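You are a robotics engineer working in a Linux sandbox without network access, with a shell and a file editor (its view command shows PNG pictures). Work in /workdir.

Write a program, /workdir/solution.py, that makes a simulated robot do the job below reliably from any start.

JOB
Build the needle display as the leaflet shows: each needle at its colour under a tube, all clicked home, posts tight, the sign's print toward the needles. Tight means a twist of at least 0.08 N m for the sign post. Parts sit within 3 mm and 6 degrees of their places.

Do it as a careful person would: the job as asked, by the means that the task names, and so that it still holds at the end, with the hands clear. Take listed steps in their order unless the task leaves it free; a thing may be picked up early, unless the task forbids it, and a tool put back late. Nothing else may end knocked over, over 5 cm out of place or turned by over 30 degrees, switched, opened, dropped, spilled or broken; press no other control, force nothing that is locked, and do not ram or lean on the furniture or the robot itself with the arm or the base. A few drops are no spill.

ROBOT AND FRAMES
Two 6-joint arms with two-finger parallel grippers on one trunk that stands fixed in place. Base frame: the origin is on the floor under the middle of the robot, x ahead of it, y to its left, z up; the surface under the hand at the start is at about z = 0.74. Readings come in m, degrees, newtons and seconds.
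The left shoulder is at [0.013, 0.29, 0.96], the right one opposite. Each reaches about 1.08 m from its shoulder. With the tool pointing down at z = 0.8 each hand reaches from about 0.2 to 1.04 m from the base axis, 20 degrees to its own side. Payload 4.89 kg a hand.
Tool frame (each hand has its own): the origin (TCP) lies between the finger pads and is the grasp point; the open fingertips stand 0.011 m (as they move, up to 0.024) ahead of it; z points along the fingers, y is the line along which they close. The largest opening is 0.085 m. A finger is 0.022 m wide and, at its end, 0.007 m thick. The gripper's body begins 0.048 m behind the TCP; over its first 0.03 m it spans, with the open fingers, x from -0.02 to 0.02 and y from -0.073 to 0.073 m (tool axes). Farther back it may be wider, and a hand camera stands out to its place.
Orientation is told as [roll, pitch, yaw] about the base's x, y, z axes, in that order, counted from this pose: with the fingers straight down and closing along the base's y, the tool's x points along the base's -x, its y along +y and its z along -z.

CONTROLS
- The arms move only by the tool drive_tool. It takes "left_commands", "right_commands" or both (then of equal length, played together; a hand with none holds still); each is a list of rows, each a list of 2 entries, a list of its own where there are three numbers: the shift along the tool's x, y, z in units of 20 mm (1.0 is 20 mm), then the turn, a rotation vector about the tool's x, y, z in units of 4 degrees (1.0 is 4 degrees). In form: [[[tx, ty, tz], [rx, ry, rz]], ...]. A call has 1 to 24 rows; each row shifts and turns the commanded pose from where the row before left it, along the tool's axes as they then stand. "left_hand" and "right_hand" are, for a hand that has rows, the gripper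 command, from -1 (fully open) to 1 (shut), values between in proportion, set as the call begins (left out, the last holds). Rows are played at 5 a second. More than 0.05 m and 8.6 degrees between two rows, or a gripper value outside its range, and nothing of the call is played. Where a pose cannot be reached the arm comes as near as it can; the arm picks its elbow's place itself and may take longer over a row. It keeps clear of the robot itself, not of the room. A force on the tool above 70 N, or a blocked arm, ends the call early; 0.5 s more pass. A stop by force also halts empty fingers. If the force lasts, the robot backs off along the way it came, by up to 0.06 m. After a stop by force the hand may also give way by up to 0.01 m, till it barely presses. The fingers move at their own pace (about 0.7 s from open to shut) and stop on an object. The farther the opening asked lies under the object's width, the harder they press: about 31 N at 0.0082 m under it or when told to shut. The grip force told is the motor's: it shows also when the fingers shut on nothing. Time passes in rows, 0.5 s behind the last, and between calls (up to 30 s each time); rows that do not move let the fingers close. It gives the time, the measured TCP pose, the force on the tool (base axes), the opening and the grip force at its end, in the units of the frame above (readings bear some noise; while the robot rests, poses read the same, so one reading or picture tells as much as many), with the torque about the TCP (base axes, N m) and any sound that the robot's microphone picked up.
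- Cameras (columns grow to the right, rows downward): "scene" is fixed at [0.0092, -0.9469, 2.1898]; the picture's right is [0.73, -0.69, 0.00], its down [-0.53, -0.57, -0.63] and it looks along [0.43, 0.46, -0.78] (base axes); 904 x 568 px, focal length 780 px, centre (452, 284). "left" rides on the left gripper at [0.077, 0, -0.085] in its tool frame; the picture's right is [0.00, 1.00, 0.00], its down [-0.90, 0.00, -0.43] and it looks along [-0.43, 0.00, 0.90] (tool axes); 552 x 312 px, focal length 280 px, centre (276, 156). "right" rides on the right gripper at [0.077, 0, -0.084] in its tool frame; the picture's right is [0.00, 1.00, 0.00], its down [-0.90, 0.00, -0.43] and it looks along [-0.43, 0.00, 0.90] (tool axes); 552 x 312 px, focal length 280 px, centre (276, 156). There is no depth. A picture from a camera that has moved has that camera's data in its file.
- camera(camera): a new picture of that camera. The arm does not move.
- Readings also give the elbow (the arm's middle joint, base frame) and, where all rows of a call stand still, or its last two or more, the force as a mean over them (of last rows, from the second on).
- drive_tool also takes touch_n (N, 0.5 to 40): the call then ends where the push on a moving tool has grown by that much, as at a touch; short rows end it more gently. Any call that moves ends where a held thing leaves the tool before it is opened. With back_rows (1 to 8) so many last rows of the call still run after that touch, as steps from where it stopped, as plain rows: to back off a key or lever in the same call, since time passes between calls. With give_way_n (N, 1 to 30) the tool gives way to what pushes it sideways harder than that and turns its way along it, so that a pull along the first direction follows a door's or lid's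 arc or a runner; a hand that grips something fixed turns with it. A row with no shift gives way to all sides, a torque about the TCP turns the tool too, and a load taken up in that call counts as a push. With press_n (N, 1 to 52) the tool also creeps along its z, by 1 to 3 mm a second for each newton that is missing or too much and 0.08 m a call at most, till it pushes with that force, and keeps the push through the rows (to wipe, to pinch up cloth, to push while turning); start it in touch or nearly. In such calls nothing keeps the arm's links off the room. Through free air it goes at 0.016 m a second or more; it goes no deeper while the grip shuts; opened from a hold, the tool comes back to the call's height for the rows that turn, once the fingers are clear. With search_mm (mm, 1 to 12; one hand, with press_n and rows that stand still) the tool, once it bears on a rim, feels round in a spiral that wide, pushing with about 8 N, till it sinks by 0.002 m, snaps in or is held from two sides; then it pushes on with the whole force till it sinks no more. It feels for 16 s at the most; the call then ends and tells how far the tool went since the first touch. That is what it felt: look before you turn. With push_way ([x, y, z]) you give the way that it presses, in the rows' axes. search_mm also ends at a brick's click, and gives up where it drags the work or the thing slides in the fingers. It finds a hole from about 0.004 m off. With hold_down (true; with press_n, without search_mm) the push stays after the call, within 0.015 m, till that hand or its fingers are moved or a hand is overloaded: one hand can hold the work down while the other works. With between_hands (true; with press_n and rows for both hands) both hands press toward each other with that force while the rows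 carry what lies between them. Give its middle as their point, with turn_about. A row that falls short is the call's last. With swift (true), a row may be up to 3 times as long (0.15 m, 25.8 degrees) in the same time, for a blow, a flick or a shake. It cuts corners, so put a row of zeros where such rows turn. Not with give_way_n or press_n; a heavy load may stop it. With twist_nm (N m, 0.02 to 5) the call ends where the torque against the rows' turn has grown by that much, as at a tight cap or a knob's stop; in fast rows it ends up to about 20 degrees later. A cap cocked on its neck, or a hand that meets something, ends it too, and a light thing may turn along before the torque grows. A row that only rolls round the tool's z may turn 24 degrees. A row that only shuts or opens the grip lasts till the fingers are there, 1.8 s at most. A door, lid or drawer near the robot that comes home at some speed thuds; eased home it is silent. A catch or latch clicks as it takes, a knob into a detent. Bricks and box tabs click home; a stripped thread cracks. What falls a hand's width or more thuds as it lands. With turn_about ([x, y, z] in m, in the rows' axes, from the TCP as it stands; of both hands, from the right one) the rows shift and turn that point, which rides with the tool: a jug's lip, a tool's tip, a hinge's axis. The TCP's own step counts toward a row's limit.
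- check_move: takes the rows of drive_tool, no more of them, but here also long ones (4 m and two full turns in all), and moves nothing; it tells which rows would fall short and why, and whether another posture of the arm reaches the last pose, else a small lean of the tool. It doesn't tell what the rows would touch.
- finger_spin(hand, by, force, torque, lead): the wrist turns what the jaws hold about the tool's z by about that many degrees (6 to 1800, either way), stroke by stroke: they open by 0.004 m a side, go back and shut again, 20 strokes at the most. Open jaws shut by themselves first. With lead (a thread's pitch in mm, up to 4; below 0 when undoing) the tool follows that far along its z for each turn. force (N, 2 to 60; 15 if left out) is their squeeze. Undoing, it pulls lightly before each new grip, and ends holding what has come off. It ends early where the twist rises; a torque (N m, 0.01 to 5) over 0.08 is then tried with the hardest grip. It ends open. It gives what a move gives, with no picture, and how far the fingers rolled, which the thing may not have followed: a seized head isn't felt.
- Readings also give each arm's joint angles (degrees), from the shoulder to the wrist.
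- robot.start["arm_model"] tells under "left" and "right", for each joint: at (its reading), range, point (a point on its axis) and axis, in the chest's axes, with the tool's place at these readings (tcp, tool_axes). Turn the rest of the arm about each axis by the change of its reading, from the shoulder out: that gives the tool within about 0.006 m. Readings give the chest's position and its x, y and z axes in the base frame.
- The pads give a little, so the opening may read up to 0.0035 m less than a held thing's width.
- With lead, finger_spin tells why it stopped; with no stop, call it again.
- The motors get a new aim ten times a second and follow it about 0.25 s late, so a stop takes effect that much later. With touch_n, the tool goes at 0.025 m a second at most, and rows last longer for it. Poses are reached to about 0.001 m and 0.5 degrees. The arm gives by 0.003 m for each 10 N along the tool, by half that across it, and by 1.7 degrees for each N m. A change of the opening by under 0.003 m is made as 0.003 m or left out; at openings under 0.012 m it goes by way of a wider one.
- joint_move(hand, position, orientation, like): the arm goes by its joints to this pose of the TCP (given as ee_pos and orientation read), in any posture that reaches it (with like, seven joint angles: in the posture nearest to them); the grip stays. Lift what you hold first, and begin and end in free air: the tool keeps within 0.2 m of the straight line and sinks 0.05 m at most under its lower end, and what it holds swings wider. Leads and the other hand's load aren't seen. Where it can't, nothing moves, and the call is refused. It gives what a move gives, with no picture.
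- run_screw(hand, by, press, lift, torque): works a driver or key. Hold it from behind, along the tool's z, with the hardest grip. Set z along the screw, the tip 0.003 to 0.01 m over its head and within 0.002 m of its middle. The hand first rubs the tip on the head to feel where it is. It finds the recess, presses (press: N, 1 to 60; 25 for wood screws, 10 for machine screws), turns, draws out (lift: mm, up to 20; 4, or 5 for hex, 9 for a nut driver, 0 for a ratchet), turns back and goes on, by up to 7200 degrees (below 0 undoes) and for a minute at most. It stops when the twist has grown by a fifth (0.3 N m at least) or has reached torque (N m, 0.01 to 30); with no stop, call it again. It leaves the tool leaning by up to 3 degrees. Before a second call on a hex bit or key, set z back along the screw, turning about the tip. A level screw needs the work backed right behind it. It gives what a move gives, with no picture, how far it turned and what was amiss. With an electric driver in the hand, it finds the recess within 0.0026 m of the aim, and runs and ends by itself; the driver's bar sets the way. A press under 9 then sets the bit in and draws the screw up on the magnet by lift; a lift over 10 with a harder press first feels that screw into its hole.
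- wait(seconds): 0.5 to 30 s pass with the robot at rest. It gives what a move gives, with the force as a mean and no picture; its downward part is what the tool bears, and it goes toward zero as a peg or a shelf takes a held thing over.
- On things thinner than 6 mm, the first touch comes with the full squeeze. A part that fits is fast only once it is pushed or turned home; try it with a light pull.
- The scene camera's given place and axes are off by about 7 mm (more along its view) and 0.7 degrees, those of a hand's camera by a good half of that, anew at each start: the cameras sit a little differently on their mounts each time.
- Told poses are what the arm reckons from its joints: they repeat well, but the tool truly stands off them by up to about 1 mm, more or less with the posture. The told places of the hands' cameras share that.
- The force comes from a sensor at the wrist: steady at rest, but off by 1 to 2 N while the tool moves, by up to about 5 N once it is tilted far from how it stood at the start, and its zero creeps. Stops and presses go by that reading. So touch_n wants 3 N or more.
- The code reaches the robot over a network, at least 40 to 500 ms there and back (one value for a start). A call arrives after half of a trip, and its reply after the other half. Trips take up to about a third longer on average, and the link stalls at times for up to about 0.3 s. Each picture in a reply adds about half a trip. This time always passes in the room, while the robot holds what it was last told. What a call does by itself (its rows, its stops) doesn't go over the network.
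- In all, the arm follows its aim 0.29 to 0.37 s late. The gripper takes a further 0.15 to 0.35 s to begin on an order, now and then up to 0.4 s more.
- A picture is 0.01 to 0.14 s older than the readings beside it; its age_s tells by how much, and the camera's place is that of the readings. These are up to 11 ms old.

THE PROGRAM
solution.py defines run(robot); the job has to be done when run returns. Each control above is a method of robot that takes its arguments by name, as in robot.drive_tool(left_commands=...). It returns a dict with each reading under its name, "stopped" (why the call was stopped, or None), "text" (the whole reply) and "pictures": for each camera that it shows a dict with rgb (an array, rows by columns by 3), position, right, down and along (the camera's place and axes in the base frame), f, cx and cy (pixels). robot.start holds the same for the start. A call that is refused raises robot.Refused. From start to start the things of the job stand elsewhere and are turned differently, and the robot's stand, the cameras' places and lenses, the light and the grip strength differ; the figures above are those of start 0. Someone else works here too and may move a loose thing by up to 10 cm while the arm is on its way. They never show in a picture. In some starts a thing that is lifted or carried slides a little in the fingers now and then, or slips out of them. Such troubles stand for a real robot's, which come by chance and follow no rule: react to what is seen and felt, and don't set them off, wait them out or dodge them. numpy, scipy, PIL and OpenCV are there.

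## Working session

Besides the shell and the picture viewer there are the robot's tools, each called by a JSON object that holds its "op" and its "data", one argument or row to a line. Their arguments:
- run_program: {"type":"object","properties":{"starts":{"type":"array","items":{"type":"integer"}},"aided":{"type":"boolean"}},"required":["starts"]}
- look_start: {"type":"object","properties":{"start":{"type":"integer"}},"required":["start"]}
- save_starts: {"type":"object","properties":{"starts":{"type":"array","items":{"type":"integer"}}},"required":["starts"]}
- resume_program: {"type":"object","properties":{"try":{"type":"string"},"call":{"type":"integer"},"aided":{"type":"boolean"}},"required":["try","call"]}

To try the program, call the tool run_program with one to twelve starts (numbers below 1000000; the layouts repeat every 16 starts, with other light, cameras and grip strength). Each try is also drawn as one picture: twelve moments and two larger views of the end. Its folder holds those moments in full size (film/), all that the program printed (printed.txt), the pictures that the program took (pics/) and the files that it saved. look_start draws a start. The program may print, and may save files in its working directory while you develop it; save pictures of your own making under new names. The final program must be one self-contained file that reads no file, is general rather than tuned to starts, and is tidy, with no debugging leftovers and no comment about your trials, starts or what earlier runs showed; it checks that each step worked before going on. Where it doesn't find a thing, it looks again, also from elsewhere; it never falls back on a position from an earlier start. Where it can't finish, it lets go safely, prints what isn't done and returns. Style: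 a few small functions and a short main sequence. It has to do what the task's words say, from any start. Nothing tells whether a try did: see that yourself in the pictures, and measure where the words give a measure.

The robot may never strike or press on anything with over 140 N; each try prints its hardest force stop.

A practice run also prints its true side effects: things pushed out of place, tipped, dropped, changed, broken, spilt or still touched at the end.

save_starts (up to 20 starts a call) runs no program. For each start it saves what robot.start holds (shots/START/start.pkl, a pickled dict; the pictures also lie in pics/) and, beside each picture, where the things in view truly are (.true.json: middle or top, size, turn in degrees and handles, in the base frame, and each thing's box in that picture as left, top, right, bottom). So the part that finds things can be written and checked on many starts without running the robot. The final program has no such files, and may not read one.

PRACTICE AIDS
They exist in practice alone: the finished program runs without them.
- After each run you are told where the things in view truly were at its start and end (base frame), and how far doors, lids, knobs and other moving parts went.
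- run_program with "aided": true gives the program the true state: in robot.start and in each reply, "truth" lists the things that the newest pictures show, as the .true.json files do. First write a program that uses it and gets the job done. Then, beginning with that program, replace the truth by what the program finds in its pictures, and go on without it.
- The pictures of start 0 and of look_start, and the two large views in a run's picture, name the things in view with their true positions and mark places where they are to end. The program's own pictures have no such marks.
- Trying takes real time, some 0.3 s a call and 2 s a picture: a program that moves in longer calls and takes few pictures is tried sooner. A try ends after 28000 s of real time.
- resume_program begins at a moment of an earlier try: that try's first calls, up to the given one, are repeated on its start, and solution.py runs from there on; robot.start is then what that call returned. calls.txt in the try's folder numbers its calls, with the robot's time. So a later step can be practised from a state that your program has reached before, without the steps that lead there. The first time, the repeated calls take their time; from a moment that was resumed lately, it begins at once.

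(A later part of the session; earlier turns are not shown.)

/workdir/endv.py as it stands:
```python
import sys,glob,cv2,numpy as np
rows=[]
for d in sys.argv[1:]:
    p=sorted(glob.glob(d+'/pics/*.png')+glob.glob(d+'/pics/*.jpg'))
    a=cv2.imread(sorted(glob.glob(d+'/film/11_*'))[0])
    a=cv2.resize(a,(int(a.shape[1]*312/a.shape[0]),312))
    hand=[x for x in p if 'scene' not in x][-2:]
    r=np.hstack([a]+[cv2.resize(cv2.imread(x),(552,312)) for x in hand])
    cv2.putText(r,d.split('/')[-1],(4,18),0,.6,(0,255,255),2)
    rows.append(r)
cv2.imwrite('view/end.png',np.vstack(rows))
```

View /workdir/view/end.png

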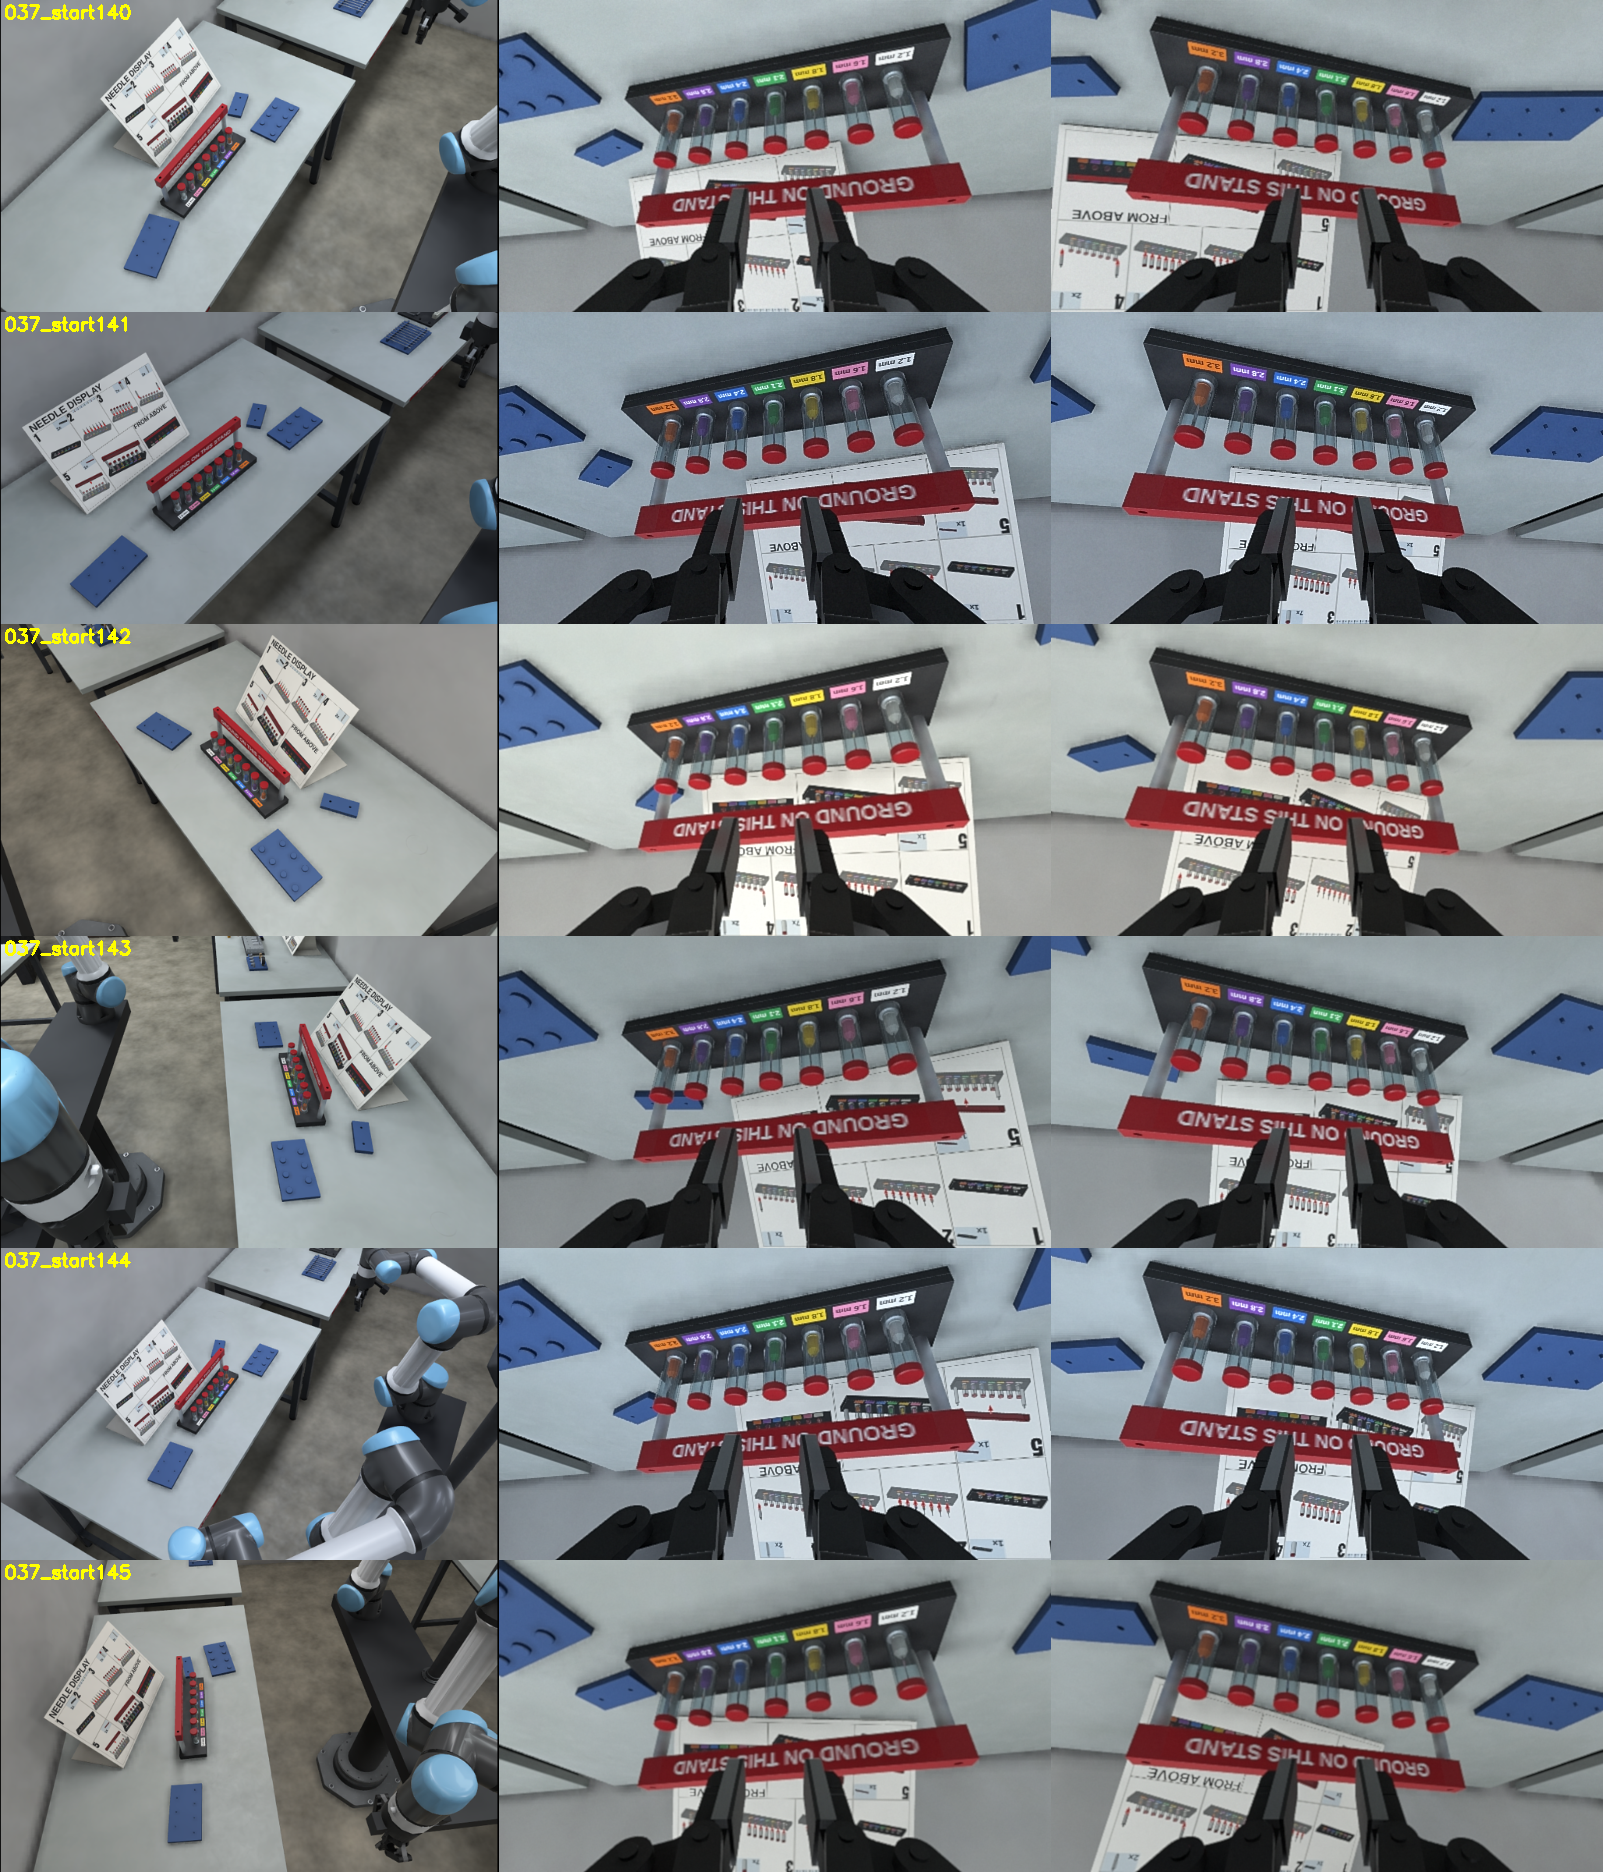

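{"op": "run_program", "data": {
  "starts": [146,147,148,149,150,151]
}}

```text
start 146: the program ran to its end; ended at 1754 s after 657 calls; force stops 0; side effects: none; picture: runs/038_start146/film.png
truly, at the start (base frame, m): header sign middle [0.708, 0.022, 0.757], turned -78.0 degrees; white sample needle middle [0.903, 0.401, 0.779], turned -70.0 degrees; pink sample needle middle [0.859, 0.36, 0.779], turned -70.0 degrees; yellow sample needle middle [0.919, 0.358, 0.779], turned -70.0 degrees; green sample needle middle [0.827, 0.445, 0.779], turned -70.0 degrees; blue sample needle middle [0.874, 0.318, 0.779], turned -70.0 degrees; purple sample needle middle [0.843, 0.402, 0.779], turned -70.0 degrees; orange sample needle middle [0.888, 0.443, 0.779], turned -70.0 degrees; cover tube middle [0.724, -0.164, 0.752], turned 103.0 degrees; cover tube middle [0.721, -0.2, 0.752], turned -61.0 degrees; cover tube middle [0.782, -0.288, 0.789], turned -90.0 degrees; cover tube middle [0.708, -0.319, 0.752], turned -34.0 degrees; cover tube middle [0.836, -0.16, 0.762], turned -14.0 degrees; cover tube middle [0.904, -0.242, 0.761], turned 158.0 degrees; cover tube middle [0.887, -0.289, 0.752], turned 0.0 degrees; sign post middle [0.95, -0.22, 0.805], turned -90.0 degrees
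truly, at the end (base frame, m): header sign middle [0.924, 0.048, 0.876], turned -91.0 degrees; white sample needle middle [0.884, 0.175, 0.799], turned -103.0 degrees; pink sample needle middle [0.884, 0.133, 0.799], turned -85.0 degrees; yellow sample needle middle [0.883, 0.091, 0.799], turned -119.0 degrees; green sample needle middle [0.883, 0.049, 0.799], turned -97.0 degrees; blue sample needle middle [0.882, 0.007, 0.799], turned -117.0 degrees; purple sample needle middle [0.882, -0.035, 0.799], turned -38.0 degrees; orange sample needle middle [0.881, -0.077, 0.799], turned -100.0 degrees; cover tube middle [0.882, 0.007, 0.802], turned 118.0 degrees; cover tube middle [0.882, -0.035, 0.802], turned 68.0 degrees; cover tube middle [0.884, 0.175, 0.802], turned -54.0 degrees; cover tube middle [0.884, 0.133, 0.802], turned 43.0 degrees; cover tube middle [0.883, 0.091, 0.802], turned -93.0 degrees; cover tube middle [0.883, 0.049, 0.802], turned -122.0 degrees; cover tube middle [0.881, -0.077, 0.802], turned 148.0 degrees; sign post middle [0.923, -0.11, 0.815], turned -71.0 degrees

start 147: the program ran to its end; ended at 1604 s after 689 calls; force stops 0; side effects: none; picture: runs/038_start147/film.png
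truly, at the start (base frame, m): header sign middle [0.707, -0.057, 0.757], turned -110.0 degrees; white sample needle middle [0.86, 0.27, 0.779], turned -89.0 degrees; pink sample needle middle [0.805, 0.247, 0.779], turned -89.0 degrees; yellow sample needle middle [0.861, 0.225, 0.779], turned -89.0 degrees; green sample needle middle [0.803, 0.337, 0.779], turned -89.0 degrees; blue sample needle middle [0.806, 0.202, 0.779], turned -89.0 degrees; purple sample needle middle [0.804, 0.292, 0.779], turned -89.0 degrees; orange sample needle middle [0.859, 0.315, 0.779], turned -89.0 degrees; cover tube middle [0.63, -0.262, 0.752], turned 112.0 degrees; cover tube middle [0.643, -0.327, 0.752], turned 147.0 degrees; cover tube middle [0.658, -0.391, 0.761], turned 109.0 degrees; cover tube middle [0.717, -0.545, 0.752], turned -136.0 degrees; cover tube middle [0.733, -0.33, 0.764], turned -18.0 degrees; cover tube middle [0.829, -0.406, 0.752], turned 137.0 degrees; cover tube middle [0.763, -0.479, 0.752], turned -86.0 degrees; sign post middle [1.041, -0.214, 0.805], turned -107.0 degrees
truly, at the end (base frame, m): header sign middle [0.877, -0.05, 0.876], turned -90.0 degrees; white sample needle middle [0.836, 0.076, 0.799], turned -94.0 degrees; pink sample needle middle [0.836, 0.034, 0.799], turned -103.0 degrees; yellow sample needle middle [0.836, -0.008, 0.799], turned -126.0 degrees; green sample needle middle [0.835, -0.05, 0.799], turned -116.0 degrees; blue sample needle middle [0.835, -0.092, 0.799], turned -139.0 degrees; purple sample needle middle [0.835, -0.134, 0.799], turned -120.0 degrees; orange sample needle middle [0.835, -0.176, 0.799], turned -118.0 degrees; cover tube middle [0.835, -0.092, 0.802], turned -76.0 degrees; cover tube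 middle [0.836, 0.034, 0.802], turned -29.0 degrees; cover tube middle [0.836, 0.076, 0.802], turned 151.0 degrees; cover tube middle [0.836, -0.008, 0.802], turned 152.0 degrees; cover tube middle [0.835, -0.134, 0.802], turned 164.0 degrees; cover tube middle [0.835, -0.176, 0.802], turned 56.0 degrees; cover tube middle [0.835, -0.05, 0.802], turned 27.0 degrees; sign post middle [0.877, -0.208, 0.815], turned -107.0 degrees
Setback: a part slipped out of the fingers.

start 148: the program ran to its end; ended at 1670 s after 719 calls; force stops 0; side effects: none; picture: runs/038_start148/film.png
truly, at the start (base frame, m): header sign middle [0.67, -0.058, 0.757], turned -103.0 degrees; white sample needle middle [0.807, 0.288, 0.779], turned -55.0 degrees; pink sample needle middle [0.774, 0.238, 0.779], turned -55.0 degrees; yellow sample needle middle [0.833, 0.251, 0.779], turned -55.0 degrees; green sample needle middle [0.723, 0.312, 0.779], turned -55.0 degrees; blue sample needle middle [0.8, 0.201, 0.779], turned -55.0 degrees; purple sample needle middle [0.748, 0.275, 0.779], turned -55.0 degrees; orange sample needle middle [0.782, 0.325, 0.779], turned -55.0 degrees; cover tube middle [0.779, -0.283, 0.752], turned 112.0 degrees; cover tube middle [0.757, -0.385, 0.764], turned -18.0 degrees; cover tube middle [0.726, -0.432, 0.789], turned -96.0 degrees; cover tube middle [0.7, -0.523, 0.752], turned -33.0 degrees; cover tube middle [0.833, -0.346, 0.752], turned 3.0 degrees; cover tube middle [0.828, -0.442, 0.752], turned -16.0 degrees; cover tube middle [0.871, -0.425, 0.752], turned 25.0 degrees; sign post middle [0.924, -0.282, 0.805], turned -73.0 degrees
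truly, at the end (base frame, m): header sign middle [0.878, -0.051, 0.876], turned -90.0 degrees; white sample needle middle [0.836, 0.076, 0.799], turned -81.0 degrees; pink sample needle middle [0.836, 0.034, 0.799], turned -81.0 degrees; yellow sample needle middle [0.836, -0.008, 0.799], turned -37.0 degrees; green sample needle middle [0.836, -0.05, 0.799], turned -96.0 degrees; blue sample needle middle [0.836, -0.092, 0.799], turned -53.0 degrees; purple sample needle middle [0.836, -0.134, 0.799], turned -53.0 degrees; orange sample needle middle [0.836, -0.176, 0.799], turned -68.0 degrees; cover tube middle [0.836, 0.034, 0.802], turned -104.0 degrees; cover tube middle [0.836, -0.05, 0.802], turned -121.0 degrees; cover tube middle [0.836, 0.076, 0.802], turned -45.0 degrees; cover tube middle [0.836, -0.008, 0.802], turned -117.0 degrees; cover tube middle [0.836, -0.134, 0.802], turned -166.0 degrees; cover tube middle [0.836, -0.176, 0.802], turned -179.0 degrees; cover tube middle [0.836, -0.092, 0.802], turned 2.0 degrees; sign post middle [0.878, 0.108, 0.815], turned -42.0 degrees
Setback: a part is not where it was.
Setback: a part slipped out of the fingers.

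start 149: the program ran to its end; ended at 1581 s after 693 calls; force stops 0; side effects: none; picture: runs/038_start149/film.png
truly, at the start (base frame, m): header sign middle [0.668, 0.134, 0.757], turned -75.0 degrees; white sample needle middle [0.898, 0.334, 0.779], turned -61.0 degrees; pink sample needle middle [0.86, 0.287, 0.779], turned -61.0 degrees; yellow sample needle middle [0.92, 0.295, 0.779], turned -61.0 degrees; green sample needle middle [0.817, 0.366, 0.779], turned -61.0 degrees; blue sample needle middle [0.882, 0.248, 0.779], turned -61.0 degrees; purple sample needle middle [0.838, 0.327, 0.779], turned -61.0 degrees; orange sample needle middle [0.876, 0.373, 0.779], turned -61.0 degrees; cover tube middle [0.744, -0.202, 0.752], turned 75.0 degrees; cover tube middle [0.64, -0.269, 0.752], turned -1.0 degrees; cover tube middle [0.655, -0.325, 0.752], turned 106.0 degrees; cover tube middle [0.654, -0.383, 0.752], turned -163.0 degrees; cover tube middle [0.755, -0.163, 0.752], turned 49.0 degrees; cover tube middle [0.818, -0.342, 0.789], turned -99.0 degrees; cover tube middle [0.79, -0.387, 0.764], turned -27.0 degrees; sign post middle [0.915, -0.307, 0.805], turned -102.0 degrees
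truly, at the end (base frame, m): header sign middle [0.876, 0.0, 0.876], turned -90.0 degrees; white sample needle middle [0.834, 0.126, 0.799], turned -78.0 degrees; pink sample needle middle [0.834, 0.084, 0.799], turned -79.0 degrees; yellow sample needle middle [0.834, 0.042, 0.799], turned -38.0 degrees; green sample needle middle [0.834, 0.0, 0.799], turned -78.0 degrees; blue sample needle middle [0.834, -0.042, 0.799], turned -58.0 degrees; purple sample needle middle [0.834, -0.084, 0.799], turned -13.0 degrees; orange sample needle middle [0.834, -0.126, 0.799], turned -95.0 degrees; cover tube middle [0.834, -0.042, 0.802], turned 90.0 degrees; cover tube middle [0.834, -0.084, 0.802], turned -149.0 degrees; cover tube middle [0.834, 0.084, 0.802], turned -139.0 degrees; cover tube middle [0.834, 0.042, 0.802], turned -127.0 degrees; cover tube middle [0.834, 0.0, 0.802], turned -102.0 degrees; cover tube middle [0.834, 0.126, 0.802], turned -74.0 degrees; cover tube middle [0.834, -0.126, 0.802], turned -179.0 degrees; sign post middle [0.876, 0.158, 0.815], turned -69.0 degrees
Setback: a part slipped out of the fingers.

start 150: the program ran to its end; ended at 1555 s after 650 calls; force stops 0; side effects: none; picture: runs/038_start150/film.png
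truly, at the start (base frame, m): header sign middle [0.669, 0.02, 0.757], turned 90.0 degrees; white sample needle middle [0.836, 0.267, 0.779], turned -104.0 degrees; pink sample needle middle [0.776, 0.259, 0.779], turned -104.0 degrees; yellow sample needle middle [0.825, 0.224, 0.779], turned -104.0 degrees; green sample needle middle [0.798, 0.347, 0.779], turned -104.0 degrees; blue sample needle middle [0.765, 0.216, 0.779], turned -104.0 degrees; purple sample needle middle [0.787, 0.303, 0.779], turned -104.0 degrees; orange sample needle middle [0.847, 0.311, 0.779], turned -104.0 degrees; cover tube middle [0.792, -0.27, 0.752], turned -135.0 degrees; cover tube middle [0.694, -0.363, 0.752], turned -169.0 degrees; cover tube middle [0.666, -0.421, 0.752], turned 144.0 degrees; cover tube middle [0.745, -0.536, 0.752], turned -126.0 degrees; cover tube middle [0.881, -0.354, 0.752], turned 170.0 degrees; cover tube middle [0.81, -0.401, 0.789], turned -95.0 degrees; cover tube middle [0.857, -0.472, 0.752], turned -19.0 degrees; sign post middle [0.931, -0.296, 0.805], turned -94.0 degrees
truly, at the end (base frame, m): header sign middle [0.879, -0.05, 0.876], turned -89.0 degrees; white sample needle middle [0.836, 0.075, 0.799], turned -124.0 degrees; pink sample needle middle [0.837, 0.033, 0.799], turned -120.0 degrees; yellow sample needle middle [0.837, -0.009, 0.799], turned -121.0 degrees; green sample needle middle [0.837, -0.051, 0.799], turned -136.0 degrees; blue sample needle middle [0.838, -0.093, 0.799], turned -138.0 degrees; purple sample needle middle [0.838, -0.135, 0.799], turned 174.0 degrees; orange sample needle middle [0.838, -0.177, 0.799], turned -119.0 degrees; cover tube middle [0.838, -0.135, 0.802], turned 2.0 degrees; cover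 tube middle [0.837, -0.009, 0.802], turned -99.0 degrees; cover tube middle [0.837, 0.033, 0.802], turned -119.0 degrees; cover tube middle [0.837, -0.051, 0.802], turned 37.0 degrees; cover tube middle [0.838, -0.177, 0.802], turned -28.0 degrees; cover tube middle [0.836, 0.075, 0.802], turned -49.0 degrees; cover tube middle [0.838, -0.093, 0.802], turned 135.0 degrees; sign post middle [0.878, 0.108, 0.815], turned -61.0 degrees
Setback: the fingers did not get hold of a part.

start 151: the program ran to its end; ended at 1484 s after 607 calls; force stops 0; side effects: none; picture: runs/038_start151/film.png
truly, at the start (base frame, m): header sign middle [0.664, -0.056, 0.757], turned -99.0 degrees; white sample needle middle [0.893, 0.276, 0.779], turned -102.0 degrees; pink sample needle middle [0.833, 0.265, 0.779], turned -102.0 degrees; yellow sample needle middle [0.884, 0.231, 0.779], turned -102.0 degrees; green sample needle middle [0.851, 0.353, 0.779], turned -102.0 degrees; blue sample needle middle [0.824, 0.221, 0.779], turned -102.0 degrees; purple sample needle middle [0.842, 0.309, 0.779], turned -102.0 degrees; orange sample needle middle [0.902, 0.32, 0.779], turned -102.0 degrees; cover tube middle [0.766, -0.196, 0.752], turned 117.0 degrees; cover tube middle [0.634, -0.32, 0.752], turned 172.0 degrees; cover tube middle [0.664, -0.401, 0.789], turned -118.0 degrees; cover tube middle [0.671, -0.47, 0.764], turned -100.0 degrees; cover tube middle [0.814, -0.329, 0.752], turned 47.0 degrees; cover tube middle [0.724, -0.407, 0.789], turned -118.0 degrees; cover tube middle [0.831, -0.381, 0.752], turned -126.0 degrees; sign post middle [0.872, -0.278, 0.805], turned -73.0 degrees
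truly, at the end (base frame, m): header sign middle [0.879, -0.051, 0.876], turned -91.0 degrees; white sample needle middle [0.84, 0.076, 0.799], turned -121.0 degrees; pink sample needle middle [0.839, 0.034, 0.799], turned -122.0 degrees; yellow sample needle middle [0.838, -0.008, 0.799], turned -121.0 degrees; green sample needle middle [0.837, -0.05, 0.799], turned -137.0 degrees; blue sample needle middle [0.836, -0.092, 0.799], turned -136.0 degrees; purple sample needle middle [0.835, -0.134, 0.799], turned -177.0 degrees; orange sample needle middle [0.834, -0.176, 0.799], turned -116.0 degrees; cover tube middle [0.837, -0.05, 0.802], turned -126.0 degrees; cover tube middle [0.838, -0.008, 0.802], turned -29.0 degrees; cover tube middle [0.839, 0.034, 0.802], turned -44.0 degrees; cover tube middle [0.836, -0.092, 0.802], turned -135.0 degrees; cover tube middle [0.834, -0.176, 0.802], turned 58.0 degrees; cover tube middle [0.84, 0.076, 0.802], turned -76.0 degrees; cover tube middle [0.835, -0.134, 0.802], turned 74.0 degrees; sign post middle [0.882, 0.107, 0.815], turned -38.0 degrees
```

```bash
cd /workdir; cp solution.py solution_036_final.py.bak; python3 endv.py runs/038_start1*
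```

```text
(no output)
```

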